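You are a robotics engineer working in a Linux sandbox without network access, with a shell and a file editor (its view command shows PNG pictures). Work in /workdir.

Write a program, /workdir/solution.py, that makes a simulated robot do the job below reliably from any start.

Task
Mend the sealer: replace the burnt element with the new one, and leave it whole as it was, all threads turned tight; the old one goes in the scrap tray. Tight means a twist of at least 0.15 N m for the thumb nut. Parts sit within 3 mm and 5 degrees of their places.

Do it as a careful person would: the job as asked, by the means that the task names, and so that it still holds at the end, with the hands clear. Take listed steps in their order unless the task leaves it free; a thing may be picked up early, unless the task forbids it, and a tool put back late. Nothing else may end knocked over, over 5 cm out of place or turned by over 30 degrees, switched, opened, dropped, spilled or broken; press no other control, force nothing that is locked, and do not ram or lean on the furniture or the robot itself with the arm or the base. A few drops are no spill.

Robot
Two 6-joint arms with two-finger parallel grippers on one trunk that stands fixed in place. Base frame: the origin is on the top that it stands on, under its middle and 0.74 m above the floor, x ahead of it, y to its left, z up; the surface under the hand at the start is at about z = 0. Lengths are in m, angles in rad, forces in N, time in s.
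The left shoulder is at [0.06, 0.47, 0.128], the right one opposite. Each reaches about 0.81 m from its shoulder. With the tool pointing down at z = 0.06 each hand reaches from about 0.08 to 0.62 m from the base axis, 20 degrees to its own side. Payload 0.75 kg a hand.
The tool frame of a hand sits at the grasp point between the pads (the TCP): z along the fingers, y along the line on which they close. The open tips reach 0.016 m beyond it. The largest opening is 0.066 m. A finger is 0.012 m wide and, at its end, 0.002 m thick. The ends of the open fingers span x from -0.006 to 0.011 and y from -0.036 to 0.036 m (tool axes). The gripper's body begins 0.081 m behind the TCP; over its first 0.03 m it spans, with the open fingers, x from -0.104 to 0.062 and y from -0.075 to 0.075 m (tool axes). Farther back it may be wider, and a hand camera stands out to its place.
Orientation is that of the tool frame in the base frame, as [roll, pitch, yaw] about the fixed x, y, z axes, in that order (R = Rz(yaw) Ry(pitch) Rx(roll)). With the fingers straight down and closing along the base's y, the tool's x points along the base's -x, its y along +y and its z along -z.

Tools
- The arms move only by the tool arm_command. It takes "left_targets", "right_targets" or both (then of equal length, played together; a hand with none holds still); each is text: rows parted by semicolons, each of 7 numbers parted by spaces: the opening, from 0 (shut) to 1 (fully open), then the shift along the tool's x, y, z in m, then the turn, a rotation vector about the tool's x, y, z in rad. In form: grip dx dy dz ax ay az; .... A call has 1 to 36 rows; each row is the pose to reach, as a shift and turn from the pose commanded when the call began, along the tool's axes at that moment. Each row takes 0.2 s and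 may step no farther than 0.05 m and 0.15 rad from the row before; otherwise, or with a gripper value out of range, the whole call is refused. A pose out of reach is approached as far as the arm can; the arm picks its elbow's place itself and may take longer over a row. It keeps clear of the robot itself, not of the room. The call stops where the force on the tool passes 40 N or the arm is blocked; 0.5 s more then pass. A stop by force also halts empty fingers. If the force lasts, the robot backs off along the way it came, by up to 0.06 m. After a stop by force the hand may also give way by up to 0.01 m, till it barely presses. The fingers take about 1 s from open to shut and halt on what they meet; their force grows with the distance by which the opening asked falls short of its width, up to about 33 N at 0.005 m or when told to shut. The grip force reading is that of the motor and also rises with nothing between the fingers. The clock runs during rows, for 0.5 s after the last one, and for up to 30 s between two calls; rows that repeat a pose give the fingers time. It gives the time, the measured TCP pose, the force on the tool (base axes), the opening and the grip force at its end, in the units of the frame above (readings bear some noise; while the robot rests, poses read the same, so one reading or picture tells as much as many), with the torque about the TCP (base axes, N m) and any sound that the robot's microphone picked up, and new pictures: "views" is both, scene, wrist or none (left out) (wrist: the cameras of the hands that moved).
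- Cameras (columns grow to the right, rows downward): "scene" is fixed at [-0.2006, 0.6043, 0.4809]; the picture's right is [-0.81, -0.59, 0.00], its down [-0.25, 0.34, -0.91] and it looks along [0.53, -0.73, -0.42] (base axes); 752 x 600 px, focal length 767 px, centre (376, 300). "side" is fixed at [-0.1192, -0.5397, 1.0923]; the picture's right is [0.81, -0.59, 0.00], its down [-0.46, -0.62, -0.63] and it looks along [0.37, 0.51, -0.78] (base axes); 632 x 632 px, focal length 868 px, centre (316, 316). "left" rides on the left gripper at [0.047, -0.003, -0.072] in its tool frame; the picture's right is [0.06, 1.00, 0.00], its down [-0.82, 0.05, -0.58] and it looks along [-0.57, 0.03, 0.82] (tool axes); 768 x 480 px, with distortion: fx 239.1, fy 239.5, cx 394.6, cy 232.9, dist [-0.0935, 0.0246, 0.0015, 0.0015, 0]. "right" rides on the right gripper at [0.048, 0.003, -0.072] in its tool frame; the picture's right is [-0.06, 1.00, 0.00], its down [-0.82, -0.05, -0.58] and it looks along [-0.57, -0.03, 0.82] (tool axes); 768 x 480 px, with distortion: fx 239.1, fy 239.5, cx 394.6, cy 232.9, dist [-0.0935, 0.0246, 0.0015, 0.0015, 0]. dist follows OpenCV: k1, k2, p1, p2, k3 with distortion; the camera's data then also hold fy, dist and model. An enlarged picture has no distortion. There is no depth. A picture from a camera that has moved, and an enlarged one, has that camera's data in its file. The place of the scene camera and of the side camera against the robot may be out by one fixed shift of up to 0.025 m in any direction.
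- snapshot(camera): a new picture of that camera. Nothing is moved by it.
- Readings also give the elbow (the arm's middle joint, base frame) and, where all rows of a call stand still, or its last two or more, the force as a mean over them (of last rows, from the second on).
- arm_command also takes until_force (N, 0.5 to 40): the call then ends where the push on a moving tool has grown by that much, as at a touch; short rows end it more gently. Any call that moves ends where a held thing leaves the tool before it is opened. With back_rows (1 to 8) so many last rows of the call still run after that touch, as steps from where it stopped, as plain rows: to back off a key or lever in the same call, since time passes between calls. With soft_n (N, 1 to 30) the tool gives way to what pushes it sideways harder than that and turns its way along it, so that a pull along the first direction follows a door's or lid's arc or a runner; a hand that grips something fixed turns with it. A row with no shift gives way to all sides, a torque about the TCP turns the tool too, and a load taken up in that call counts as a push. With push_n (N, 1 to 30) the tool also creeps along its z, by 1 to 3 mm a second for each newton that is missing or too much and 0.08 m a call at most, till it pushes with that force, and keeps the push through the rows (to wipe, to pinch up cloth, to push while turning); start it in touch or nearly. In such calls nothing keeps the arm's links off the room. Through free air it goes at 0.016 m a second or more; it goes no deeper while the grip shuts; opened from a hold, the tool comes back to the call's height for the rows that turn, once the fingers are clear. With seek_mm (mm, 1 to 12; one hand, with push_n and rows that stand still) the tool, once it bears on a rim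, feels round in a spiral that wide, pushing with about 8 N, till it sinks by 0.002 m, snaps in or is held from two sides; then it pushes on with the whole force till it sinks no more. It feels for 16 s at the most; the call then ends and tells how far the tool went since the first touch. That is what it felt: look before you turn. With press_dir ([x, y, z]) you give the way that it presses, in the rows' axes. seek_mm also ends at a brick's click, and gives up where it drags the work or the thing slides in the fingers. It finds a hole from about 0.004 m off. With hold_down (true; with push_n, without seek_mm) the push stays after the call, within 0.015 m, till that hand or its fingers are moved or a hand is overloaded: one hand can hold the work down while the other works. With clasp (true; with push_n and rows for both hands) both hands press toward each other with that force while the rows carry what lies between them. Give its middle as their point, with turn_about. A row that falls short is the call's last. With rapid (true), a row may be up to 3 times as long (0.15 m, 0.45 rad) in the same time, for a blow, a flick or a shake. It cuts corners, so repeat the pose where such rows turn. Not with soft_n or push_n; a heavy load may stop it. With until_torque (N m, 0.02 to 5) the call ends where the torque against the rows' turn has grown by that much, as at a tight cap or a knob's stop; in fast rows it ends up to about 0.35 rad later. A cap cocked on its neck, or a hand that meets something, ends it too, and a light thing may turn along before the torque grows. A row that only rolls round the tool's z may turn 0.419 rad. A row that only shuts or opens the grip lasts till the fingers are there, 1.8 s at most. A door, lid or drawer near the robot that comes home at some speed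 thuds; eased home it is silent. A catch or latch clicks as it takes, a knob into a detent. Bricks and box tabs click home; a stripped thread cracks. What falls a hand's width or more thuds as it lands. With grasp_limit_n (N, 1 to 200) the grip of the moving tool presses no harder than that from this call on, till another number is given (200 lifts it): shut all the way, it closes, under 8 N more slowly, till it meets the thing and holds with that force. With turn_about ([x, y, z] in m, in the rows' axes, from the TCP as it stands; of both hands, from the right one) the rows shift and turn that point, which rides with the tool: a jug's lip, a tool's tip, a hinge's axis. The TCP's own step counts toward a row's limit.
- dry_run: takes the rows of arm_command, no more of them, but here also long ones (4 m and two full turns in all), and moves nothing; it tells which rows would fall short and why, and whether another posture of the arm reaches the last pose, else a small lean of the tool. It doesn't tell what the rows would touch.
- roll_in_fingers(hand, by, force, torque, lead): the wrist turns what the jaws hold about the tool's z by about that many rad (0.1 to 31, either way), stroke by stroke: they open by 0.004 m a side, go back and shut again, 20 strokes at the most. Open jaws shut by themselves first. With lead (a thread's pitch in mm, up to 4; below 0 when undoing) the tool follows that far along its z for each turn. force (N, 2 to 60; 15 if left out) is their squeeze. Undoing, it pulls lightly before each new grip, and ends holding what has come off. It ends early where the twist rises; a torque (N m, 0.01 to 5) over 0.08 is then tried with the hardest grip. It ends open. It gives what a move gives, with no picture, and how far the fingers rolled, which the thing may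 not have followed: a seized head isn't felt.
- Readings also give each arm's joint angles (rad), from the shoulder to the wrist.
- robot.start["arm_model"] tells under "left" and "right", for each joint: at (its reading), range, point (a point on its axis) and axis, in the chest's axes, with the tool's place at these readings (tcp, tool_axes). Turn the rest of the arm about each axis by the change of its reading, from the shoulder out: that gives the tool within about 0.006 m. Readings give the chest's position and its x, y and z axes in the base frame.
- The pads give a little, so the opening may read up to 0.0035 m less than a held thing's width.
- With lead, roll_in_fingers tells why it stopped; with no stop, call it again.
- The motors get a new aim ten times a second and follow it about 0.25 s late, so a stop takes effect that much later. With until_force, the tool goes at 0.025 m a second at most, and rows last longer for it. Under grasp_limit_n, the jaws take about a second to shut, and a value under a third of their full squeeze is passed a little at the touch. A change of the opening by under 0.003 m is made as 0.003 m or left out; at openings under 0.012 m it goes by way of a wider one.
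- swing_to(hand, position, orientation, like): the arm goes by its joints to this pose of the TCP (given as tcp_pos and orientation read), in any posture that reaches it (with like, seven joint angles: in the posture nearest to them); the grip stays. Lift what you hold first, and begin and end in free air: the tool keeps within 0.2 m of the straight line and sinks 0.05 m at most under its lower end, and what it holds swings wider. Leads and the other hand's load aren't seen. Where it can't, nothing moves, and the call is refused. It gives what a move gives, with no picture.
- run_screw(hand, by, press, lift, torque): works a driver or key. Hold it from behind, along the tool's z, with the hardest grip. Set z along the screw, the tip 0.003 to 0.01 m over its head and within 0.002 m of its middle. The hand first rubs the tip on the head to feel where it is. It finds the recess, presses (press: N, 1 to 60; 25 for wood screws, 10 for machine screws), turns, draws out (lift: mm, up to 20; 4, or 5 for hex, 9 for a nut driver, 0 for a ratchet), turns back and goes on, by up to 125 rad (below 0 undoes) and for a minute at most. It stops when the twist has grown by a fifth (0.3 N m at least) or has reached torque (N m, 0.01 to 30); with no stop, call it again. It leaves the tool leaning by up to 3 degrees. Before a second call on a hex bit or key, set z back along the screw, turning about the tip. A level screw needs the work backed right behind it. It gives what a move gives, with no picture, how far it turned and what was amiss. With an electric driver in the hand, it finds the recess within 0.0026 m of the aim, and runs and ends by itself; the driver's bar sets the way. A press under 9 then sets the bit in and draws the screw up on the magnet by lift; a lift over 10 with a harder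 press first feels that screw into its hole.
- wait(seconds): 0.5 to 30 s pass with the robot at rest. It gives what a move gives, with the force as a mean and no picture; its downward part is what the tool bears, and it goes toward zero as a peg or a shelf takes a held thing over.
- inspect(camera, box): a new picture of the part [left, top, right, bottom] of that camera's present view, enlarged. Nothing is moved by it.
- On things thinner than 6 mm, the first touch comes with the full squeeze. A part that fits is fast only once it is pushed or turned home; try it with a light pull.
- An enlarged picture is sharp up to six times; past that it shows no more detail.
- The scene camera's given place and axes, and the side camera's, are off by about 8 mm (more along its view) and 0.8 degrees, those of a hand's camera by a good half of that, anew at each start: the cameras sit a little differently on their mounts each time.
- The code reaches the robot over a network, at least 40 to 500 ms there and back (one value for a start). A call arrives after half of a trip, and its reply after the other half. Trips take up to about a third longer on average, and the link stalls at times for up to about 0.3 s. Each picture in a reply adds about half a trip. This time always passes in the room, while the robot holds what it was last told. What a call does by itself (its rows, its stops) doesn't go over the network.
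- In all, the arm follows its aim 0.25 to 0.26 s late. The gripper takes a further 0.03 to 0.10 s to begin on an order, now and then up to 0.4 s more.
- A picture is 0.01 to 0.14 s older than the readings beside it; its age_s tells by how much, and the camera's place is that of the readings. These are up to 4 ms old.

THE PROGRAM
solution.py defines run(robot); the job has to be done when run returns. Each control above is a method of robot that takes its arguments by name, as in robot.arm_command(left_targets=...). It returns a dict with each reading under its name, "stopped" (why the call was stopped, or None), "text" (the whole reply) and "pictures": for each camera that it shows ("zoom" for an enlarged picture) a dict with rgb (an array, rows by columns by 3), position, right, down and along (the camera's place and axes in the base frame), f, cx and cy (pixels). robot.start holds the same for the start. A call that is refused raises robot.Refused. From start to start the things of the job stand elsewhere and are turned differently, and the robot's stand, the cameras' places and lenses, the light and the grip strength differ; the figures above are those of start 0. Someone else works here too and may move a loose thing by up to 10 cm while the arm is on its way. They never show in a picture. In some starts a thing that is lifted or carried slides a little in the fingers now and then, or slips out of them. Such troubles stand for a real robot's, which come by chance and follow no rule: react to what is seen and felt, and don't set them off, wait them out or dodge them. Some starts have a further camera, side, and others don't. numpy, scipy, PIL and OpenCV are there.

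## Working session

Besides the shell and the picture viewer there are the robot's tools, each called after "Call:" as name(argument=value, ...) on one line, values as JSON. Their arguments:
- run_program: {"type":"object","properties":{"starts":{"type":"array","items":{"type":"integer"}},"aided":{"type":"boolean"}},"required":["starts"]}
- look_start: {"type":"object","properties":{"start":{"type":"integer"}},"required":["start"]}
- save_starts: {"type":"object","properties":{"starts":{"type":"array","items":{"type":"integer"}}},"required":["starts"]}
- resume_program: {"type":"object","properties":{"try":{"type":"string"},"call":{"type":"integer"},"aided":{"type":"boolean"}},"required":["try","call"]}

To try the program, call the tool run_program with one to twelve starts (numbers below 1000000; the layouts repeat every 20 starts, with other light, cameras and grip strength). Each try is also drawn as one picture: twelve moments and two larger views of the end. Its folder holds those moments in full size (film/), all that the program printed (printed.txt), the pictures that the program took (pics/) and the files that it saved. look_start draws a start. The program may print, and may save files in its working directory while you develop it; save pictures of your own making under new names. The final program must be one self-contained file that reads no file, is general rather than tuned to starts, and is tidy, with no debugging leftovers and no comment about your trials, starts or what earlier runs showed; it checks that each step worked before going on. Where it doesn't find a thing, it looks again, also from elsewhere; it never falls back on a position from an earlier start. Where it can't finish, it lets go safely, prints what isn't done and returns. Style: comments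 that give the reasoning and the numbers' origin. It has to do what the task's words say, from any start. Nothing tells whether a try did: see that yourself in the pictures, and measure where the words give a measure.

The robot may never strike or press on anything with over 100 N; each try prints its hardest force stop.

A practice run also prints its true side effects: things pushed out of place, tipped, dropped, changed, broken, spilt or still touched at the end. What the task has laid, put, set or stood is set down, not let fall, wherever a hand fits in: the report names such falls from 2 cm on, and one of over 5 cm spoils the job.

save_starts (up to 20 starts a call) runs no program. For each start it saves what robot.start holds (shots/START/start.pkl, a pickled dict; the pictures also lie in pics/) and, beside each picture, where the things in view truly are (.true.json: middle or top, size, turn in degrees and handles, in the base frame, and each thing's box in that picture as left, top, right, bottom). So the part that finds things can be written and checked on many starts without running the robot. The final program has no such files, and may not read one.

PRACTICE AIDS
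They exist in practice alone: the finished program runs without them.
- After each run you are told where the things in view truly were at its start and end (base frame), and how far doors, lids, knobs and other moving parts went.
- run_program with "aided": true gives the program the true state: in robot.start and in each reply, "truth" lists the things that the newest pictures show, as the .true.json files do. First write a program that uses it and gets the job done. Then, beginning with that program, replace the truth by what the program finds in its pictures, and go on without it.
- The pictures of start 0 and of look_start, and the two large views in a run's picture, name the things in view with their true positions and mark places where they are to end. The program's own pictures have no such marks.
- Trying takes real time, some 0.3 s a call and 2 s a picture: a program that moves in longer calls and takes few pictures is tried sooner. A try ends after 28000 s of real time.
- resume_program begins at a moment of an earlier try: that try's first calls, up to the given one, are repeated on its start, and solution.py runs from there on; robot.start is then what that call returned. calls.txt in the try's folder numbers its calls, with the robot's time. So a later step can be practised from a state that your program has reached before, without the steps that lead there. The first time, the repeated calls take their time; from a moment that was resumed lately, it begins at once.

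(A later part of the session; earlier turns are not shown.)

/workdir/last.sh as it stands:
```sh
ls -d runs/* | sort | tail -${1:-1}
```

Call:
run_program(starts=[3], aided=true)

```text
start 3: the program ran to its end; ended at 359 s after 245 calls; force stops 0; side effects: none; picture: runs/007_start3/film.png
truly, at the start (base frame, m): new element middle [0.408, -0.015, 0.021], turned -95.0 degrees; element cover middle [0.278, -0.065, 0.067], turned -90.0 degrees; thumb nut middle [0.263, 0.005, 0.07], turned -90.0 degrees; thumb nut middle [0.263, -0.135, 0.07], turned -90.0 degrees; burnt element middle [0.297, -0.065, 0.069], turned -90.0 degrees; scrap top [0.327, 0.175, 0.004], turned -90.0 degrees; spare sealer arm middle [0.297, -0.35, 0.25], turned to 125.0 degrees (shut 0.0, open 125.0); spare sealer middle [0.291, -0.09, 0.056], turned -90.0 degrees; scrap tray middle [0.327, 0.175, 0.013], turned -90.0 degrees; element rest middle [0.408, -0.015, 0.008], turned -95.0 degrees; leaflet middle [0.587, -0.172, 0.133], turned -89.0 degrees; bottle cap middle [0.237, 0.405, 0.011], turned 90.0 degrees; refill bottle middle [0.327, 0.465, 0.07], turned -168.0 degrees
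truly, at the end (base frame, m): new element middle [0.408, -0.015, 0.021], turned -95.0 degrees; element cover middle [0.27, -0.083, 0.067], turned -86.0 degrees; thumb nut middle [0.25, -0.014, 0.072], turned -127.0 degrees; thumb nut middle [0.261, -0.153, 0.075], turned 39.0 degrees; scrap top [0.327, 0.175, 0.004], turned -90.0 degrees; scrap tray middle [0.327, 0.175, 0.013], turned -90.0 degrees; spare sealer middle [0.285, -0.106, 0.056], turned -86.0 degrees; element rest middle [0.408, -0.015, 0.008], turned -95.0 degrees; bottle cap middle [0.237, 0.405, 0.011], turned 90.0 degrees; refill bottle middle [0.327, 0.465, 0.07], turned -168.0 degrees; bottle cap middle [0.237, 0.465, 0.011], turned 90.0 degrees; refill bottle middle [0.412, 0.465, 0.07], turned -121.0 degrees; bottle cap middle [0.237, 0.525, 0.011], turned 90.0 degrees; refill bottle middle [0.327, 0.55, 0.07], turned 98.0 degrees; bottle cap middle [0.237, 0.585, 0.011], turned 90.0 degrees; refill bottle middle [0.412, 0.55, 0.07], turned 145.0 degrees
truly, parts that move: spare sealer arm turns from 0 (shut) to 125 (open) degrees: 125 at the start, 121.6 to 125 on the way, 121.6 at the end
 -0.3
  settle 13.0 [15.8 5.0 0.0 0.0 -34.9 3.8] miss [-3.0 0.8 3.2 6.3 -14.5 9.5] -> 2.7
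  settle 2.7 [0.0 0.0 0.0 0.0 10.1 -9.1] miss [-1.1 0.4 -0.5 1.0 -2.6 -4.0] -> 1.3
  settle 1.3 [0.0 0.0 0.0 2.9 3.2 2.6] miss [-4.7 -0.6 -0.8 5.3 4.8 2.2] -> 1.9
  settle 1.9 [0.0 0.0 0.0 6.4 -3.3 -5.4] miss [-1.9 -0.3 1.6 0.2 -2.8 4.9] -> 1.5
at share 0.58 n 143 reach 15 moved [-5.2 -3.8 -2.1] [-36.8 66.9 85.1][-2.0 -0.7] gap 0.0314
rolled share 0.60 n 82 reach 17 moved [-3.2 6.7 -0.5] [-35.0 70.8 85.7][-1.9 -0.5] gap 0.023
   nut [-31.6 71.6 79.9][0.0 0.3 43.4] 0.24 in tool [3.0 2.1 5.7] bore -2.0 top0 -2.2 top1 -0.2
  settle 11.5 [0.0 0.0 0.0 -46.4 -3.0 -16.3] miss [4.7 0.6 3.9 14.6 3.6 -3.1] -> 7.1
  settle 7.1 [0.0 -5.5 0.0 -26.4 -7.5 11.2] miss [5.7 4.1 2.3 12.8 2.4 4.2] -> 7.1
  settle 7.1 [-10.8 -5.3 0.0 0.0 -4.9 -8.5] miss [7.0 3.1 1.5 10.3 -1.7 0.4] -> 7.0
  settle 7.0 [-11.0 -3.9 0.0 0.0 0.0 -5.5] miss [7.5 3.5 -0.5 8.7 1.8 -3.9] -> 6.9
at share 0.62 n 161 reach 15 moved [1.4 -3.7 -4.7] [-35.3 69.7 81.6][-0.9 -1.6] gap 0.0305
rolled share 0.57 n 79 reach 15 moved [-1.5 3.4 0.8] [-32.9 72.1 85.3][-0.4 -0.5] gap 0.0231
   nut [-31.1 73.2 82.4][-0.3 0.2 0.0] 0.16 in tool [2.0 0.6 2.9] bore 4.4 top1 -0.1
  settle 2.8 [0.0 0.0 0.0 -2.1 -10.9 10.0] miss [-0.6 -0.7 3.1 8.8 -0.8 -0.3] -> 2.0
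  settle 2.0 [0.0 0.0 0.0 -7.1 -3.1 0.0] miss [1.9 -1.1 2.2 2.5 -0.1 0.9] -> 2.0
  settle 2.0 [0.0 0.0 0.0 -7.2 -2.6 2.6] miss [2.4 -1.3 2.1 -0.6 3.7 1.5] -> 2.2
  settle 2.2 [0.0 0.0 0.0 -5.5 -6.3 2.9] miss [1.5 0.9 -1.1 3.1 4.3 1.1] -> 2.0
at share 0.65 n 167 reach 14 moved [0.3 -1.8 -0.6] [-32.4 71.4 88.6][0.3 -0.7] gap 0.0308
rolled share 0.56 n 79 reach 15 moved [-2.9 -0.2 -0.2] [-31.3 73.2 88.6][0.9 0.2] gap 0.0231
   nut [-30.4 73.3 81.6][-0.1 0.1 9.7] 0.21 in tool [0.6 0.6 7.0] bore 0.7 top1 -0.5
pull [3.4] [ -7.4  -9.6 -18. ]
   nut [-28.8 74.3 87.1][0.0 0.1 17.0] 0.16 in tool [8.0 3.7 4.8] bore 0.9 top0 0.1 top1 -0.3
lifted share 0.10 n 17 reach 6 moved [0.0 0.0 0.0] [-33.2 63.9 116.9][-0.7 -3.6] gap 0.0234
   nut [-30.9 67.6 116.5][-1.0 0.4 16.0] 0.36 in tool [4.4 -0.5 0.2] bore 1.4 top0 -0.5 top1 1.0
STOP stopped in row 6 (right hand): the held thing left the tool; the commanded pose is now the measured one
lifted share 0.65 n 213 reach 10 moved [1.3 1.8 0.2] [-33.1 70.7 133.5][0.1 -0.3] gap 0.0
low share 0.67 n 12 reach 23 moved [0.0 0.0 0.0] [-87.7 145.5 40.4][0.5 -0.2] gap 0.0
set share 0.91 n 10 reach 30 moved [0.0 0.0 0.0] [-88.4 146.5 18.9][0.2 -0.3] gap 0.0
```

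```bash
cd /workdir; cut -c1-200 $(sh last.sh)/printed.txt | head -70
```

```text
fingers right [-3.1 3.2 -5.3][0.1 -0.1 -0.5] 0.99
first share 0.97 n 228 reach 30 moved [2.2 -5.5 -2.3] [-29.0 -8.6 158.0][0.3 -1.8] gap 0.066
above share 0.99 n 169 reach 19 moved [0.1 0.1 0.4] [-33.5 -69.5 128.8][0.1 0.2] gap 0.036
above share 0.99 n 157 reach 6 moved [0.5 -0.3 0.2] [-34.5 -71.1 104.6][0.1 0.1] gap 0.036
  settle 1.8 [0.0 4.4 0.0 0.0 -6.6 0.0] miss [4.0 -1.5 -0.8 -1.1 3.9 6.4] -> 1.7
  settle 1.7 [0.0 0.0 0.0 -6.4 -2.6 3.1] miss [0.4 -1.3 1.5 -1.7 -3.0 -0.4] -> 0.7
   nut [-33.9 -69.4 79.6][-0.1 -0.3 0.0] 0.92 in tool [0.4 -0.5 24.2] bore 0.2 top0 -0.0 top1 0.0
  settle 3.9 [0.0 14.9 0.0 3.5 6.5 -8.0] miss [2.3 -13.2 -2.9 -7.2 -1.4 7.9] -> 3.8
  settle 3.8 [0.0 15.1 0.0 2.2 5.6 0.0] miss [-0.6 -13.5 -2.8 -3.5 -0.5 2.0] -> 3.8
  settle 3.8 [0.0 15.3 0.0 4.8 4.5 -5.8] miss [-1.8 -12.0 -4.7 -1.3 2.2 -1.4] -> 3.9
  settle 3.9 [0.0 15.2 0.0 5.1 4.7 -4.4] miss [-1.1 -12.5 -4.2 -2.6 0.4 9.3] -> 4.0
at share 0.99 n 153 reach 6 moved [0.1 -0.2 0.1] [-32.2 -68.5 93.9][-0.2 -0.0] gap 0.0364
    twist 0.11 -0.032634572345437096 -0.05
    twist 0.07 -0.08224790224634315 -0.1
    twist 0.05 -0.18554727066809162 -0.2
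rolled share 0.53 n 82 reach 15 moved [-0.1 -0.6 -0.1] [-33.5 -69.1 90.7][-0.9 -0.7] gap 0.0249
   nut [-34.4 -69.9 80.4][-0.2 -0.4 13.7] 1.00 in tool [-1.0 -0.0 10.2] bore 0.2 top0 -0.1 top1 -0.0
  settle 3.3 [0.0 -10.6 0.0 -8.6 -3.2 -5.4] miss [-0.2 2.1 -1.1 -3.8 0.7 -3.6] -> 1.3
  settle 1.3 [0.0 0.0 0.0 4.3 0.0 4.5] miss [0.6 -0.6 -1.1 4.1 -2.0 3.5] -> 1.9
  settle 1.9 [0.0 0.0 0.0 -5.5 4.5 -4.2] miss [0.3 -0.7 1.3 0.0 3.7 -0.1] -> 1.6
  settle 1.6 [0.0 0.0 0.0 0.0 -5.6 0.0] miss [0.0 0.7 -1.9 5.4 0.5 -1.3] -> 1.8
at share 0.99 n 144 reach 15 moved [0.1 0.4 -0.2] [-34.8 -68.5 88.8][-1.0 -0.7] gap 0.0309
rolled share 0.52 n 79 reach 15 moved [-0.4 -0.4 0.2] [-33.6 -69.1 89.2][-0.7 -0.8] gap 0.0249
   nut [-34.4 -69.9 81.3][-0.1 -0.4 -2.8] 1.00 in tool [-1.0 0.0 7.9] bore 0.2 top0 -0.0 top1 -0.0
  settle 2.0 [0.0 0.0 0.0 -4.7 5.8 0.0] miss [1.5 -1.5 1.9 -3.0 -2.3 1.8] -> 0.8
at share 0.98 n 142 reach 15 moved [0.2 0.4 -0.2] [-34.1 -69.5 89.5][-0.7 -1.1] gap 0.0309
rolled share 0.55 n 85 reach 15 moved [-0.1 -0.4 0.2] [-34.2 -69.7 90.2][-0.7 -1.1] gap 0.0248
   nut [-34.4 -70.1 82.0][-0.1 -0.3 10.2] 1.00 in tool [-0.2 0.1 8.1] bore 0.3 top0 -0.0 top1 -0.1
  settle 1.2 [0.0 0.0 0.0 0.0 0.0 3.1] miss [-0.4 0.8 -1.5 0.9 1.1 1.2] -> 1.2
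  settle 1.2 [0.0 0.0 0.0 0.0 0.0 -2.1] miss [0.4 -0.1 -0.3 -0.0 0.3 4.4] -> 1.3
  settle 1.3 [0.0 0.0 0.0 0.0 0.0 -4.1] miss [0.2 0.5 -1.0 0.0 0.7 -0.6] -> 1.4
  settle 1.4 [0.0 0.0 0.0 -2.3 0.0 0.0] miss [-0.1 0.3 -0.7 2.3 0.5 0.9] -> 1.4
at share 0.97 n 144 reach 15 moved [0.2 0.6 -0.2] [-34.4 -69.0 91.5][-0.9 -1.2] gap 0.0308
rolled share 0.59 n 92 reach 15 moved [0.0 -0.4 0.1] [-34.1 -69.4 92.1][-0.7 -1.3] gap 0.0246
   nut [-34.4 -69.9 83.1][0.0 -0.5 -8.8] 1.00 in tool [-0.4 0.1 9.0] bore 0.2 top0 -0.1 top1 -0.1
pull [2.6] [ -5.2  -5.  -22.5]
   nut [-35.3 -71.9 83.3][-0.0 -0.6 7.9] 1.00 in tool [1.3 0.1 11.4] bore 0.1 top0 -0.1 top1 -0.0
  settle 2.1 [0.0 -13.5 29.5 2.5 -39.5 0.0] miss [0.2 -3.6 0.2 6.2 0.1 -1.1] -> 1.7
  settle 1.7 [0.0 3.4 0.0 -6.5 0.0 0.0] miss [0.1 11.0 0.3 1.7 -1.0 -1.2] -> 2.3
  settle 2.3 [0.0 -11.0 0.0 0.0 0.0 0.0] miss [-0.4 -0.9 -0.4 0.9 4.7 0.5] -> 1.0
  settle 1.0 [0.0 0.0 0.0 0.0 -3.6 0.0] miss [-0.0 0.3 -0.6 5.1 -3.9 -2.3] -> 2.0
at share 0.97 n 144 reach 15 moved [1.1 1.0 -0.2] [-33.9 -67.4 91.4][-0.2 0.7] gap 0.0311
rolled share 0.57 n 89 reach 15 moved [-0.1 0.4 -0.0] [-33.1 -69.2 91.6][-0.1 0.3] gap 0.0232
   nut [-34.4 -70.4 83.4][-0.2 -0.5 34.2] 1.00 in tool [-1.8 0.0 8.2] bore 0.2 top0 -0.1 top1 0.1
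pull [3.2] [ -4.7  -9.5 -21.6]
   nut [-35.6 -72.0 83.7][0.1 -0.8 5.8] 0.99 in tool [-1.1 0.1 11.1] bore 0.3 top0 -0.1 top1 -0.1
  settle 3.8 [0.0 3.8 0.0 0.0 14.0 -7.6] miss [0.7 8.4 -0.3 1.9 -2.7 -2.6] -> 1.9
  settle 1.9 [0.0 -8.2 0.0 -3.3 3.0 5.2] miss [0.1 1.9 0.5 3.2 2.7 -4.8] -> 1.4
  settle 1.4 [0.0 0.0 0.0 -3.4 -3.9 4.6] miss [-1.6 0.4 -1.7 -0.6 5.3 -0.5] -> 1.3
  settle 1.3 [0.0 0.0 0.0 4.0 -2.6 -3.0] miss [0.4 -0.8 -0.2 4.5 2.5 -3.1] -> 1.4
at share 0.90 n 132 reach 15 moved [1.3 0.4 -0.1] [-34.1 -69.8 91.2][-1.0 -0.2] gap 0.0311
rolled share 0.51 n 80 reach 15 moved [0.0 0.7 -0.1] [-33.2 -69.4 91.6][-0.8 -0.1] gap 0.0231
   nut [-34.5 -70.7 83.3][0.1 -0.6 6.5] 1.00 in tool [-1.7 0.1 8.3] bore 0.2 top0 -0.1 top1 -0.1
pull [1.5] [ -3.   -3.9 -15.8]
   nut [-35.5 -72.3 83.6][0.2 -0.7 6.8] 1.00 in tool [-1.3 0.1 9.5] bore 0.2 top0 -0.2 top1 -0.0
  settle 3.4 [0.0 0.0 0.0 0.0 12.8 -6.0] miss [-0.8 -0.4 -0.6 2.0 2.7 -4.3] -> 1.1
  settle 1.1 [0.0 0.0 0.0 0.0 0.0 3.2] miss [-0.2 0.7 -2.1 -0.6 2.0 3.9] -> 1.3
  settle 1.3 [0.0 0.0 0.0 2.1 0.0 -4.6] miss [-0.1 -0.6 0.1 -0.9 -1.3 6.0] -> 1.2
  settle 1.2 [0.0 0.0 0.0 0.0 0.0 -5.0] miss [1.2 -1.3 1.4 -1.8 -1.1 3.9] -> 1.1
at share 0.90 n 129 reach 15 moved [1.2 0.3 0.1] [-33.1 -70.5 92.8][-1.3 -0.5] gap 0.0311
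rolled share 0.53 n 85 reach 15 moved [0.1 1.0 -0.1] [-32.9 -69.1 93.4][-1.3 -0.4] gap 0.0231
   nut [-34.6 -70.7 83.6][0.1 -0.5 5.8] 0.99 in tool [-2.1 0.1 9.8] bore 0.2 top0 -0.0 top1 -0.1
pull [2.5] [ -4.8  -7.2 -21.8]
   nut [-36.3 -73.3 83.9][0.3 -0.7 6.1] 1.00 in tool [-1.4 0.1 12.0] bore 0.1 top0 -0.1 top1 -0.1
  settle 3.1 [11.2 -13.1 25.2 -19.8 -28.0 28.4] miss [2.0 1.6 -2.4 -6.4 -6.9 6.1] -> 2.6
  settle 2.6 [0.0 0.0 0.0 2.2 10.3 0.0] miss [0.8 -0.2 1.5 -1.5 -0.8 -1.5] -> 0.5
at share 0.90 n 125 reach 15 moved [1.9 -0.1 -0.1] [-32.9 -71.0 91.3][0.3 -0.3] gap 0.0311
rolled share 0.53 n 82 reach 15 moved [0.3 1.6 -0.9] [-32.8 -69.7 91.2][0.1 -0.2] gap 0.0231
   nut [-34.5 -71.6 83.1][0.2 -0.7 6.5] 1.00 in tool [-2.6 0.2 8.1] bore 0.2 top0 -0.1 top1 -0.1
pull [3.0] [ -2.7  -7.3 -22.7]
```

```bash
cd /workdir; ls; cat build.sh; cat src/a_geom.py src/b_vision.py
```

```text
base.py
build.sh
kin.py
last.sh
lib0.py
mod0.py
mont.py
my
pics
runs
shots
solution.py
src
start0
t1.py
t2.py
t3.py
t4.py
t5.py
t6.py
t7.py
vis.py
x1.py
#!/bin/sh
cat src/a_geom.py src/dev.py src/b_vision.py src/c_shapes.py src/d_hand.py "$@" > solution.py
import itertools

import cv2
import numpy as np
from scipy.ndimage import gaussian_filter1d
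from scipy.spatial.transform import Rotation

MM = 0.001
DEG = np.pi / 180
X, Y, Z = np.eye(3)


class Trouble(Exception):
    """A step did not work and cannot be put right."""


# ---------------------------------------------------------------------------------------------
# Poses (4 x 4 matrices)
# ---------------------------------------------------------------------------------------------

def rot(vector):
    return Rotation.from_rotvec(vector).as_matrix()


def rotvec(matrix):
    return Rotation.from_matrix(matrix).as_rotvec()


def pose(place=(0, 0, 0), axes=np.eye(3)):
    result = np.eye(4)
    result[:3, :3] = axes
    result[:3, 3] = place
    return result


def squared_up(axes):
    """The rotation nearest to three rounded axes, given as rows."""
    u, _, v = np.linalg.svd(np.array(axes, float).T)
    return u @ v


def inv(t):
    return pose(-t[:3, :3].T @ t[:3, 3], t[:3, :3].T)


def apply(t, points):
    return np.asarray(points, float) @ t[:3, :3].T + t[:3, 3]


def small(six):
    """The pose for a shift and a rotation vector."""
    return pose(six[:3], rot(six[3:]))


def six(t):
    return np.r_[t[:3, 3], rotvec(t[:3, :3])]


def twist(a, b):
    """Shift and turn from pose a to pose b, along the axes of their common frame."""
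    return np.r_[b[:3, 3] - a[:3, 3], rotvec(b[:3, :3] @ a[:3, :3].T)]


def raised(t, height):
    return pose(height * Z) @ t


def unit(v):
    return v / (np.linalg.norm(v, axis=-1, keepdims=True) + 1e-12)


def flat(place, yaw=0.0):
    """A level pose."""
    return pose(place, rot(yaw * Z))


def yaw_of(t):
    return np.arctan2(t[1, 0], t[0, 0])


def tilt_of(t):
    return np.arccos(np.clip(t[2, 2], -1, 1))


def downward(place, yaw=0.0, lean=0.0):
    """Tool pose with the fingers down. At yaw 0 they close along y and the camera looks toward +x;
    lean swings the fingertips away from the camera's side, about the line on which they close."""
    return pose(place, rot(yaw * Z) @ np.diag([-1.0, 1.0, -1.0]) @ rot(-lean * Y))


# ---------------------------------------------------------------------------------------------
# Pictures, and fitting the edges of a known shape to them
# ---------------------------------------------------------------------------------------------

class View:
    """One picture with its lens. `camera` is the camera's pose, at first as the robot gives it."""

    def __init__(self, picture):
        self.rgb = picture['rgb'].astype(np.float32)
        self.height, self.width = self.rgb.shape[:2]
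        self.focal = np.array([picture['f'], picture.get('fy', picture['f'])])
        self.centre = np.array([picture['cx'], picture['cy']])
        self.dist = np.array(picture.get('dist', np.zeros(5)), float)
        self.camera = pose(picture['position'],
                           squared_up([picture['right'], picture['down'], picture['along']]))
        self.blocked = np.zeros((self.height, self.width), bool)
        self.close = False

    def project(self, points):
        """Pixels of points given in the camera's frame."""
        z = np.maximum(points[..., 2], 1e-4)
        x, y = np.clip(points[..., 0] / z, -4, 4), np.clip(points[..., 1] / z, -4, 4)
        k1, k2, p1, p2, k3 = self.dist
        r = x * x + y * y
        gain = 1 + r * (k1 + r * (k2 + r * k3))
        return np.stack([x * gain + 2 * p1 * x * y + p2 * (r + 2 * x * x),
                         y * gain + p1 * (r + 2 * y * y) + 2 * p2 * x * y], -1) * self.focal + self.centre

    def pixels(self, points):
        return self.project(apply(inv(self.camera), points))

    def rays(self, pixels):
        """Lines of sight through pixels, along the axes of the frame that the camera stands in."""
        lens = np.array([[self.focal[0], 0, self.centre[0]], [0, self.focal[1], self.centre[1]], [0, 0, 1]])
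        xy = cv2.undistortPointsIter(np.asarray(pixels, float).reshape(-1, 1, 2), lens, self.dist,
                                     None, None, (cv2.TERM_CRITERIA_COUNT, 20, 0))[:, 0]
        return np.c_[xy, np.ones(len(xy))] @ self.camera[:3, :3].T

    def on_level(self, pixels, height):
        rays, eye = self.rays(pixels), self.camera[:3, 3]
        return eye + rays * ((height - eye[2]) / np.minimum(rays[:, 2], -1e-3))[:, None]

    def clear(self, pixels, margin=4):
        """Which pixels lie in the picture and are not behind the fingers."""
        u, v = np.moveaxis(np.round(pixels).astype(int), -1, 0)
        inside = (u >= margin) & (v >= margin) & (u < self.width - margin) & (v < self.height - margin)
        return inside & ~self.blocked[np.clip(v, 0, self.height - 1), np.clip(u, 0, self.width - 1)]

    def colours(self, pixels):
        grid = np.clip(pixels, -9, 9999).astype(np.float32)
        return cv2.remap(self.rgb, grid[..., 0], grid[..., 1], cv2.INTER_LINEAR, borderMode=cv2.BORDER_REPLICATE)


# An edge is known by a quality that is greater inside the shape than outside. All are ratios, so
# that the brightness of the light drops out; the constants keep dark pixels' grain in check.

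def blue(rgb):
    return (rgb[..., 2] - rgb[..., 0]) / (rgb.sum(-1) + 25)


def warm(rgb):
    return -blue(rgb)


def light(rgb):
    return 0.3 * np.log(rgb.sum(-1) + 30)


def dark(rgb):
    return -light(rgb)


def behind(points, eye, low, high):
    """Which points the box from low to high hides from the eye."""
    sight = np.where(abs(points - eye) < 1e-9, 1e-9, points - eye)
    a, b = (np.array(low) - eye) / sight, (np.array(high) - eye) / sight
    enter, leave = np.minimum(a, b).max(1), np.maximum(a, b).min(1)
    return (enter < leave) & (enter < 0.999) & (leave > 0)


class Edges:
    """Points along a shape's edges, each with the edge's direction, its outward side and its quality."""

    def __init__(self):
        self.points, self.along, self.outward = np.zeros((3, 0, 3))
        self.quality = np.zeros(0, object)
        self.names = np.zeros(0, object)  # DEV
        self.name = ''  # DEV

    def add(self, points, along, outward, quality):
        self.points = np.r_[self.points, points]
        self.along = np.r_[self.along, np.broadcast_to(along, points.shape)]
        self.outward = np.r_[self.outward, np.broadcast_to(outward, points.shape)]
        self.quality = np.r_[self.quality, np.full(len(points), quality, object)]
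        self.names = np.r_[self.names, np.full(len(points), self.name, object)]  # DEV

    def keep(self, which):
        self.points, self.along = self.points[which], self.along[which]
        self.outward, self.quality = self.outward[which], self.quality[which]
        self.names = self.names[which]  # DEV
        return self

    def line(self, a, b, outward, quality, step=3 * MM):
        a, b = np.array(a, float), np.array(b, float)
        count = max(2, int(np.linalg.norm(b - a) / step))
        self.add(a + (b - a) * (np.arange(count)[:, None] + 0.5) / count, unit(b - a), outward, quality)

    def circle(self, centre, radius, quality, count=16):
        angles = np.arange(count) * 2 * np.pi / count
        outward = np.c_[np.cos(angles), np.sin(angles), 0 * angles]
        self.add(np.array(centre) + radius * outward, np.cross(Z, outward), outward, quality)

    def outline(self, low, high, radius, eye, quality, step=4 * MM, foot=True):
        """The outline, seen from the eye, of a box whose edges are rounded by the radius."""
        core = np.array([np.array(low) + radius, np.array(high) - radius])
        for axis, si, sj in itertools.product(range(3), (0, 1), (0, 1)):
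            i, j = (axis + 1) % 3, (axis + 2) % 3
            corner = np.zeros(3)
            corner[[i, j]] = 2 * si - 1, 2 * sj - 1
            a = np.where(corner > 0, core[1], core[0])
            facing = corner * (eye - a) > radius
            if facing[i] == facing[j] or (corner[2] < 0 and not foot):
                continue
            sight = (eye - a) * abs(corner)
            sine = radius / np.linalg.norm(sight)
            normal = np.cross(np.eye(3)[axis], unit(sight))
            normal = normal * np.sign(normal @ corner) * np.sqrt(1 - sine ** 2) + unit(sight) * sine
            a = a + radius * normal
            self.name = self.name[:4] + ''.join('-.+'[int(c) + 1] for c in corner)  # DEV
            self.line(a, a + (core[1] - core[0]) * (1 - abs(corner)), normal, quality, step)


def find_edges(view, edges, to_camera, reach):
    """Search up to `reach` pixels to both sides of each edge point for a step in its quality.
    Gives the pixels found, the edges' normals there, which points are in sight and which had a step."""
    points = apply(to_camera, edges.points)
    pixels = view.project(points)
    along = unit(view.project(points + 1e-4 * edges.along @ to_camera[:3, :3].T) - pixels)
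    outward = view.project(points + 1e-4 * edges.outward @ to_camera[:3, :3].T) - pixels
    normal = np.c_[along[:, 1], -along[:, 0]]
    normal *= np.sign((outward * normal).sum(1))[:, None]
    offsets = np.arange(-reach - 2, reach + 2.01, 0.5)
    probes = pixels[:, None] + offsets[None, :, None] * normal[:, None]
    rgb = sum(view.colours(probes + k * along[:, None]) for k in (-1, 0, 1)) / 3
    value = np.zeros(rgb.shape[:2], np.float32)
    for quality in set(edges.quality):
        value[edges.quality == quality] = quality(rgb[edges.quality == quality])
    step = gaussian_filter1d(value[:, :-8] - value[:, 8:], 1.0, axis=1)
    # Of two like steps the one nearer to the expected place wins.
    score = np.where(view.clear(probes[:, 4:-4]), step * (1 - 0.4 * (offsets[4:-4] / reach) ** 2), -1)
    best, rows = score.argmax(1), np.arange(len(points))
    # The ratios shift a blurred edge toward its darker side; the change of colour itself does not.
    window = best[:, None] + np.arange(9)
    near = rgb[rows[:, None], window]
    change = np.maximum((np.diff(near, axis=1) * (near[:, -1:] - near[:, :1])).sum(-1), 0) ** 2 + 1e-9
    offset = (change * (offsets[window[:, :-1]] + 0.25)).sum(1) / change.sum(1)
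    in_sight = view.clear(pixels) & (points[:, 2] > 0.02)
    return pixels + offset[:, None] * normal, normal, in_sight, in_sight & (score[rows, best] > 0.03)


class Fit:
    """The pose of a shape that lays its edges on those in the pictures.

    shape(eye) gives the edges to be seen from a point in the shape's frame. The pose starts at
    `start` and is drawn toward `expected` as the covariance `spread` (shift and turn along the
    shape's own axes) says. The search narrows from `reach` pixels of a plain picture to two.
    `share` is the part of the edge points in sight that lie on an edge, `count` their number."""

    def __init__(self, views, shape, expected, spread, reach=8, start=None):
        self.pose = expected if start is None else start
        stiffness = np.linalg.inv(spread)
        reaches = [reach]
        while reaches[-1] > 1.5:
            reaches.append(reaches[-1] * 0.65)
        for reach in reaches + reaches[-1:]:
            sightings = [self.sight(view, shape, reach) for view in views]
            for tolerance in (1.2, 0.8, 0.5, 0.35):
                slope, error, limit = self.errors(sightings, tolerance)
                # Errors along one edge go together, so a point counts as if good to 1.5 pixels only.
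                weight = np.maximum(0, 1 - (error / limit) ** 2) ** 2 / (1.5 + 0.2 * reach) ** 2
                information = slope.T @ (slope * weight[:, None]) + stiffness
                pull = slope.T @ (weight * error) + stiffness @ six(inv(self.pose) @ expected)
                self.pose = self.pose @ small(np.linalg.solve(information, pull))
        self.spread = np.linalg.inv(information)
        self.count = int((abs(error) < limit).sum())
        self.share = self.count / max(1, sum(s[-1] for s in sightings))
        self.dev = sightings, error, limit, self.seen  # DEV

    def sight(self, view, shape, reach):
        zoom = max(1.0, view.focal[0] / 239) if view.close else 1.0
        edges = shape(apply(inv(self.pose), view.camera[:3, 3]))
        if len(edges.points) == 0:
            return view, edges.points, np.zeros((0, 2)), np.zeros((0, 2)), 1, zoom, 0
        reach = int(np.ceil(max(2, reach * zoom)))
        found, normal, in_sight, stepped = find_edges(view, edges, inv(view.camera) @ self.pose, reach)
        self.seen = getattr(self, 'seen', {}); self.seen[id(view)] = (edges, in_sight, stepped)  # DEV
        return view, edges.points[stepped], found[stepped], normal[stepped], reach, zoom, in_sight.sum()

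    def errors(self, sightings, tolerance):
        slopes, errors, limits = [], [], []
        for view, points, found, normal, reach, zoom, _ in sightings:
            to_camera = inv(view.camera) @ self.pose
            placed = apply(to_camera, points)
            pixels = view.project(placed)
            shift = np.stack([((view.project(placed + 1e-6 * axis) - pixels) * normal).sum(1) / 1e-6
                              for axis in to_camera[:3, :3].T], 1)
            slopes.append(np.c_[shift, np.cross(points, shift)])
            errors.append(((found - pixels) * normal).sum(1))
            limits.append(np.full(len(points), max(1.2 * np.sqrt(zoom), reach * tolerance)))
        return np.concatenate(slopes), np.concatenate(errors), np.concatenate(limits)


def spread_of(shift, turn):
    """A covariance from standard deviations; each is one number or three."""
    return np.diag(np.r_[np.broadcast_to(shift, 3), np.broadcast_to(turn, 3)] ** 2)
```

```bash
cd /workdir; cat src/c_shapes.py src/d_hand.py
```

```text
# ---------------------------------------------------------------------------------------------
# The shapes.
# ---------------------------------------------------------------------------------------------

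BODY = ([-54 * MM, -193 * MM, 4 * MM], [42 * MM, 143 * MM, 58 * MM])
DECK = 58 * MM
STUDS = [np.array([-34 * MM, side * 70 * MM, 0]) for side in (-1, 1)]
NUT_RADIUS, NUT_KNOB, NUT_HEIGHT, NUT_BORE = 13 * MM, 12 * MM, 18 * MM, 3.3 * MM
TIP = 16 * MM
TIP_CORNERS = np.array([[8.7, -0.3, 16], [-1.35, -0.3, 16], [8.7, 1.26, 16]]) * MM
FINGER_HULLS = [np.array(h) * MM for h in (
    [[8.7, 0, 16], [-1.4, 0, 16], [8.7, 1.6, 16], [15.6, 18, -20], [-28, 6.8, -60], [-28, 30, -60], [23, 30, -60]],
    [[16, 7, -27], [16, 30, -27], [22, 7, -60], [22, 50, -60], [20, 40, -39], [-28, 7, -60], [-28, 50, -60]])]


def finger_edges(gap):
    edges = Edges()
    for side in (-1, 1):
        mirror = np.array([1, side, 1])
        front, back, outer = TIP_CORNERS + gap / 2 * Y
        for a, b, outward in ((front, back, [0, -1, 0.3]),
                              (outer, outer + np.array([4.87, 11.43, -25]) * MM, [0.3, 1, 0.3]),
                              (back, back + np.array([-8.88, 2.49, -25]) * MM, [-0.3, -1, 0])):
            edges.line(a * mirror, b * mirror, outward * mirror, dark, 0.7 * MM)
    return edges


def sealer_edges(eye, cover=True):
    edges = Edges()
    edges.name = 'body'  # DEV
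    edges.outline(*BODY, 5 * MM, eye, blue, foot=False)
    if cover:
        z, w, l = .077, .012, .102
        edges.name = 'top+x'; edges.line([w,-l,z],[w,l,z],X,warm)
        edges.name = 'top+y'; edges.line([-w,l,z],[w,l,z],Y,warm)
        edges.name = 'top-y'; edges.line([-w,-l,z],[w,-l,z],-Y,warm)
        z = .0605
        edges.name = 'fl-x'; edges.line([-.05,-l,z],[-.05,l,z],-X,warm)
        edges.name = 'fl+y'; edges.line([-.05,l,z],[-w,l,z],Y,warm)
        edges.name = 'fl-y'; edges.line([-.05,-l,z],[-w,-l,z],-Y,warm)
    return edges


def nut_edges(eye):
    """A thumb nut, from the middle of its top: a twelve-sided knob with a dark bore."""
    edges = Edges()
    angles = np.arange(13) * np.pi / 6
    corners = NUT_RADIUS * np.c_[np.cos(angles), np.sin(angles), 0 * angles]
    for a, b in zip(corners, corners[1:]):
        outward = unit(a + b)
        edges.name = 'top%d' % ((eye - a) @ outward > 0)  # DEV
        edges.line(a, b, outward, warm, 1.1 * MM)
    edges.name = 'bore'  # DEV
    edges.circle((0, 0, 0), NUT_BORE, dark, 24)
    return edges


# ---------------------------------------------------------------------------------------------
# An arm: its kinematics, what its readings are worth, and how to bring it somewhere exactly
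# ---------------------------------------------------------------------------------------------

JOINTS = [0, 1, 3, 4, 5, 6]  # of the seven listed, the third does not move
SHOULDER, ROLL = 1, 5
FULL_GAP = 66 * MM


class Chain:
    """An arm's kinematics in the base frame, from robot.start['arm_model']."""

    def __init__(self, start, side):
        model, chest = start['arm_model'][side], np.array(start['chest position'])
        self.zero = np.array(model['at'])[JOINTS]
        self.points = np.array(model['point'])[JOINTS] + chest
        self.axes = unit(np.array(model['axis'])[JOINTS])
        self.range = np.array(model['range'])[JOINTS]
        self.tool = pose(np.array(model['tcp']) + chest, squared_up(model['tool_axes']))

    def solve(self, q):
        """The tool's pose, and a point and the direction of each joint's axis."""
        t, points, axes = np.eye(4), [], []
        for point, axis, turn in zip(self.points, self.axes, rot(self.axes * (q - self.zero)[:, None])):
            points.append(apply(t, point))
            axes.append(t[:3, :3] @ axis)
            t = t @ pose(point - turn @ point, turn)
        return t @ self.tool, np.array(points), np.array(axes)

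    def forward(self, q):
        return self.solve(q)[0]

    def jacobian(self, q, about=(0, 0, 0)):
        tool, points, axes = self.solve(q)
        return np.r_[np.cross(axes, apply(tool, about) - points).T, axes.T]

    def inverse(self, goal, q):
        """The joint angles near q that give the pose, or None."""
        for _ in range(40):
            error = twist(self.forward(q), goal)
            if abs(error).max() < 1e-6:
                return q
            jacobian = self.jacobian(q)
            step = np.linalg.solve(jacobian.T @ jacobian + 1e-6 * np.eye(6), jacobian.T @ error)
            q = q + step * min(1, 0.4 / abs(step).max())
        return None

    def weight(self, q):
        """About what torque (N m) the arm's weight puts on each joint: 8 N at each link's middle."""
        tool, points, axes = self.solve(q)
        links = {1: points[1] + points[2], 2: points[2] + points[4], 4: points[4] + tool[:3, 3]}
        return np.array([sum(axes[j] @ np.cross(ends / 2 - points[j], -8 * Z)
                             for k, ends in links.items() if k >= j) for j in range(6)])


class Hand:
    """One arm with its gripper and camera. Poses given to it and by it are true poses in the sealer's frame.

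    The readings are off by up to a centimetre and some degrees. A Kalman filter learns why from every
    sight of the sealer; its state is the joints' offsets (6), their sag under weight (6), the error in the
    sealer's place (6), and the error in the camera's seat about the fingertips (6)."""

    # How far a joint is left from its command when it last moved up, and when it last moved down (rad).
    LAG = np.array([[-3, -8, -7, -8, -4, -3], [4, 26, 6, 1, 5, 5]]) * 1e-3
    SCATTER = np.array([1.5, 3, 2.5, 2, 2, 2.5]) * 1e-3

    def __init__(self, robot, side, sealer):
        self.robot, self.side = robot, side
        self.chain = Chain(robot.start, side)
        self.take(robot.start)
        self.commanded, self.opening = self.read, 1.0
        self.mount = inv(self.read) @ View(robot.start['pictures'][side]).camera
        self.from_base = inv(sealer)
        self.lag = self.LAG.copy()
        self.state = np.zeros(24)
        self.doubt = np.diag(np.r_[[0.035] * 6, 0, 0.004, 0.006, 0.01, 0.01, 0,
                                   0.02, 0.02, 0.002, 0.004, 0.004, 0.03, [0.0003] * 3, [0.01] * 3] ** 2)
        self.seen_at = self.q

    # -- what the arm knows of itself --

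    def take(self, reply):
        self.reply = reply
        self.read = pose(reply[self.side + '_tcp_pos'],
                         Rotation.from_euler('xyz', reply[self.side + '_orientation']).as_matrix())
        coarse = np.array(reply[self.side + '_joint angles'])[JOINTS]
        fine = self.chain.inverse(self.read, coarse)
        self.q = coarse if fine is None else fine
        self.gap = reply[self.side + '_finger_gap']
        self.force = np.array(reply[self.side + '_wrist_force'])
        self.twist = -reply[self.side + '_ft_torque'][2]

    def tool_at(self, q, state=None):
        state = self.state if state is None else state
        bent = q + state[:6] + state[6:12] * self.chain.weight(q)
        return small(state[12:18]) @ self.from_base @ self.chain.forward(bent)

    def seat(self, state=None):
        state = self.state if state is None else state
        return pose(TIP * Z) @ small(state[18:]) @ pose(-TIP * Z) @ self.mount

    @property
    def tool(self):
        return self.tool_at(self.q)

    @property
    def place(self):
        return self.tool[:3, 3]

    def joints_for(self, goal):
        """The joint readings at which the tool truly has this pose, or None if it is out of reach."""
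        wanted = inv(small(self.state[12:18]) @ self.from_base) @ goal
        # Start from the usual posture, turned toward the goal, so that the elbow stays up.
        seed = self.chain.zero.copy()
        tool, points, axes = self.chain.solve(seed)
        old, new = tool[:3, 3] - points[0], wanted[:3, 3] - points[0]
        seed[0] += axes[0, 2] * (np.arctan2(new[1], new[0]) - np.arctan2(old[1], old[0]))
        seed[ROLL] += axes[ROLL] @ twist(self.chain.forward(seed), wanted)[3:]
        bent = self.chain.inverse(wanted, seed)
        if bent is None:
            return None
        q = bent - self.state[:6]
        q = q - self.state[6:12] * self.chain.weight(q - self.state[6:12] * self.chain.weight(q))
        q[ROLL] = (q[ROLL] + np.pi) % (2 * np.pi) - np.pi
        return q if (q > self.chain.range[:, 0]).all() and (q < self.chain.range[:, 1]).all() else None

    def must_reach(self, goal):
        q = self.joints_for(goal)
        if q is None:
            raise Trouble(f'the {self.side} hand cannot reach where it has to go')
        return q

    # -- looking --

    def view(self, around=None, width=200):
        """A picture from the hand's camera: the whole, or `width` pixels of it round a point, enlarged."""
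        if around is None:
            reply = self.reply if self.side in self.reply.get('pictures', {}) else self.robot.snapshot(camera=self.side)
            picture = reply['pictures'][self.side]
            self.reply = {}
        else:
            whole = View(self.robot.start['pictures'][self.side])
            whole.camera = self.tool @ self.seat()
            half = np.array([width, width * whole.height / whole.width]) / 2
            middle = np.clip(whole.pixels(np.array(around)), half, np.array([whole.width, whole.height]) - half)
            box = [int(v) for v in np.r_[middle - half, middle + half]]
            picture = self.robot.inspect(camera=self.side, box=box)['pictures']['zoom']
        view = View(picture)
        view.close, view.camera = True, self.tool @ self.seat()
        blocked = np.zeros(view.blocked.shape, np.uint8)
        for hull, side in itertools.product(FINGER_HULLS, (-1, 1)):
            corners = view.project(apply(inv(self.seat()), (hull + self.gap / 2 * Y) * [1, side, 1]))
            cv2.fillConvexPoly(blocked, cv2.convexHull(corners.astype(np.int32)), 1)
        rim = int(view.focal[0] / 239 * 2 + 1) * 2 + 1
        view.blocked = cv2.dilate(blocked, np.ones((rim, rim), np.uint8)) > 0
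        view.picture = picture  # DEV
        return view

    def find_fingers(self):
        """Find where the camera sits against the fingertips: it differs by millimetres at each start."""
        view = self.view(apply(self.tool, [0, 0, 0.005]), 280)
        view.blocked[:] = False
        fit = Fit([view], lambda eye: finger_edges(self.gap), self.tool, spread_of(6 * MM, 0.005), 22)
        print('fingers', self.side, ps(inv(self.tool) @ fit.pose), '%.2f' % fit.share)  # DEV
        if fit.share > 0.85:
            self.mount = inv(fit.pose) @ view.camera
        return fit.share > 0.85

    def learn(self, view, shape):
        """Find the sealer in a view just taken, and learn from it where the hand truly is."""
        def camera(state):
            return self.tool_at(self.q, state) @ self.seat(state)

        # What the state leaves out grows with the way that the arm has come since its last look.
        drift = 0.001 + 0.004 * min(1, np.linalg.norm(self.q - self.seen_at))
        self.doubt[:6, :6] += np.diag(np.array([0.5, 0.5, 0.7, 1, 1, 1]) * drift) ** 2
        view.camera = camera(self.state)
        slope = np.stack([six(view.camera @ inv(camera(self.state + 1e-5 * e))) / 1e-5 for e in np.eye(24)], 1)
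        spread = slope @ self.doubt @ slope.T
        reach = np.clip(3 * np.sqrt(np.trace(spread[:3, :3])) * 239 / view.camera[2, 3], 6, 30)
        fit = Fit([view], shape, np.eye(4), spread, reach)
        old = self.place  # DEV
        good = fit.share > 0.5 and fit.count > 25
        if good:
            gain = self.doubt @ slope.T @ np.linalg.inv(spread)
            self.state = self.state + gain @ six(fit.pose)
            self.doubt = self.doubt - gain @ (spread - fit.spread) @ gain.T
            view.camera, self.seen_at = camera(self.state), self.q
        self.note = 'share %.2f n %d reach %.0f moved %s' % (fit.share, fit.count, reach, mm(self.place - old))  # DEV
        self.fit = fit  # DEV
        return good

    # -- moving --

    def send(self, poses, opening=None, **options):
        """Play commanded poses (as the robot reads them), a row each."""
        self.opening = self.opening if opening is None else opening
        while poses:
            rows = [np.round(six(inv(self.commanded) @ p), 6) for p in poses[:36]]
            text = '; '.join(' '.join(f'{v:.6f}' for v in (self.opening, *row)) for row in rows)
            poses = poses[36:]
            reply = self.robot.arm_command(**{self.side + '_targets': text}, **options)
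            self.take(reply)
            self.commanded = self.commanded @ small(rows[-1])
            if reply['stopped']:
                print('STOP', reply['stopped'])  # DEV
                self.commanded = self.read
                return False
        return True

    @property
    def command(self):
        """The commanded pose as joint angles."""
        q = self.chain.inverse(self.commanded, self.q)
        return self.q if q is None else q

    def path(self, a, b, step=30 * MM, turn=0.12):
        """Poses from one set of joint angles to another: the tool goes straight, the wrist turns as the joints do."""
        first, last = self.chain.forward(a), self.chain.forward(b)
        count = int(np.ceil(max(np.linalg.norm(last[:3, 3] - first[:3, 3]) / step,
                                np.linalg.norm((self.chain.jacobian(a) @ (b - a))[3:]) / turn,
                                np.linalg.norm((self.chain.jacobian(b) @ (b - a))[3:]) / turn, 1)))
        return [pose(first[:3, 3] * (1 - u) + last[:3, 3] * u, self.chain.forward(a * (1 - u) + b * u)[:3, :3])
                for u in np.arange(1, count + 1) / count]

    def ahead(self, q, start):
        """The command that leaves the joints at q when they come from start: beyond q by their friction."""
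        way = np.clip((q - start) / 0.004, -1, 1)
        return q - self.lag.mean(0) + way * (self.lag[1] - self.lag[0]) / 2

    def move(self, *goals, step=30 * MM, opening=None, **options):
        """Go in straight lines through true poses."""
        poses, command, q = [], self.command, self.q
        for goal in goals:
            start, q = q, self.must_reach(goal)
            # It is the end of the way that sets the side from which a joint arrives.
            before = self.chain.inverse(self.path(q, start, 10 * MM)[0], q)
            target = self.ahead(q, start if before is None else q + 3 * (before - q))
            poses += self.path(command, target, step)
            command = target
        return self.send(poses + poses[-1:], opening, **options)

    def grip(self, gap, **options):
        """Set the fingers to a gap while the joints rest in the middle of their friction."""
        return self.send([self.commanded], min(1.0, gap / FULL_GAP), **options)

    def settle(self, goal, tolerance, about=(0, 0, 0), tries=4):
        """Bring the tool to a pose within the tolerance (shift and turn of the point `about`, in the sealer's axes).

        A joint sticks until its command is several milliradians off and then jumps, so it cannot take a small step.
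        The joints that help most back off and come in again, while the others stay stuck where they are."""
        wanted = self.must_reach(goal)
        for _ in range(tries):
            q = self.q
            slope = np.kron(np.eye(2), self.from_base[:3, :3]) @ self.chain.jacobian(q, about) / np.array(tolerance)[:, None]
            error = slope @ (wanted - q)
            if np.linalg.norm(error) < 1:
                return True
            options = []
            for moving in itertools.product((False, True), repeat=6):
                if any(moving):
                    moving, change = np.array(moving), np.zeros(6)
                    change[moving] = np.linalg.lstsq(slope[:, moving], error, rcond=None)[0]
                    cost = np.sum((error - slope @ change) ** 2) + np.sum((slope * self.SCATTER * moving) ** 2)
                    options.append((cost, moving, change))
            _, moving, change = min(options, key=lambda option: option[0])
            way = np.where(change < 0, -1, 1) * moving
            run_up = np.maximum(0, 0.008 - abs(change)) * (abs(change) < 0.005)
            lag = np.where(way > 0, self.lag[0], self.lag[1])
            rest = q - self.lag.mean(0)
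            away = np.where(moving & (run_up > 0), q - way * run_up - np.where(way > 0, self.lag[1], self.lag[0]), rest)
            there = np.where(moving, q + change - lag, rest)
            between = np.where(moving, there - way * 0.004, rest)
            poses = self.path(self.command, away) + [self.chain.forward(away)] + self.path(away, between)
            self.send(poses + [self.chain.forward(there)] * 2)
            for joint in np.flatnonzero(moving):
                side = int(way[joint] < 0)
                self.lag[side, joint] += 0.5 * np.clip(self.q[joint] - there[joint] - self.lag[side, joint], -0.006, 0.006)
            print('  settle %.1f' % np.linalg.norm(error), mm(change), 'miss', mm(self.q - q - change), '-> %.1f' % np.linalg.norm(slope @ (wanted - self.q)))  # DEV
        return np.linalg.norm(slope @ (wanted - self.q)) < 1

    def roll(self, angle, rise=0.0, step=0.35, **options):
        """Turn the wrist alone to a joint angle."""
        command = self.command
        last = command.copy()
        last[ROLL] = angle
        count = max(1, int(np.ceil(abs(angle - command[ROLL]) / step)))
        return self.send([raised(self.chain.forward(command + (last - command) * u), rise * u)
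                          for u in np.r_[np.arange(1, count + 1) / count, 1]], **options)
```

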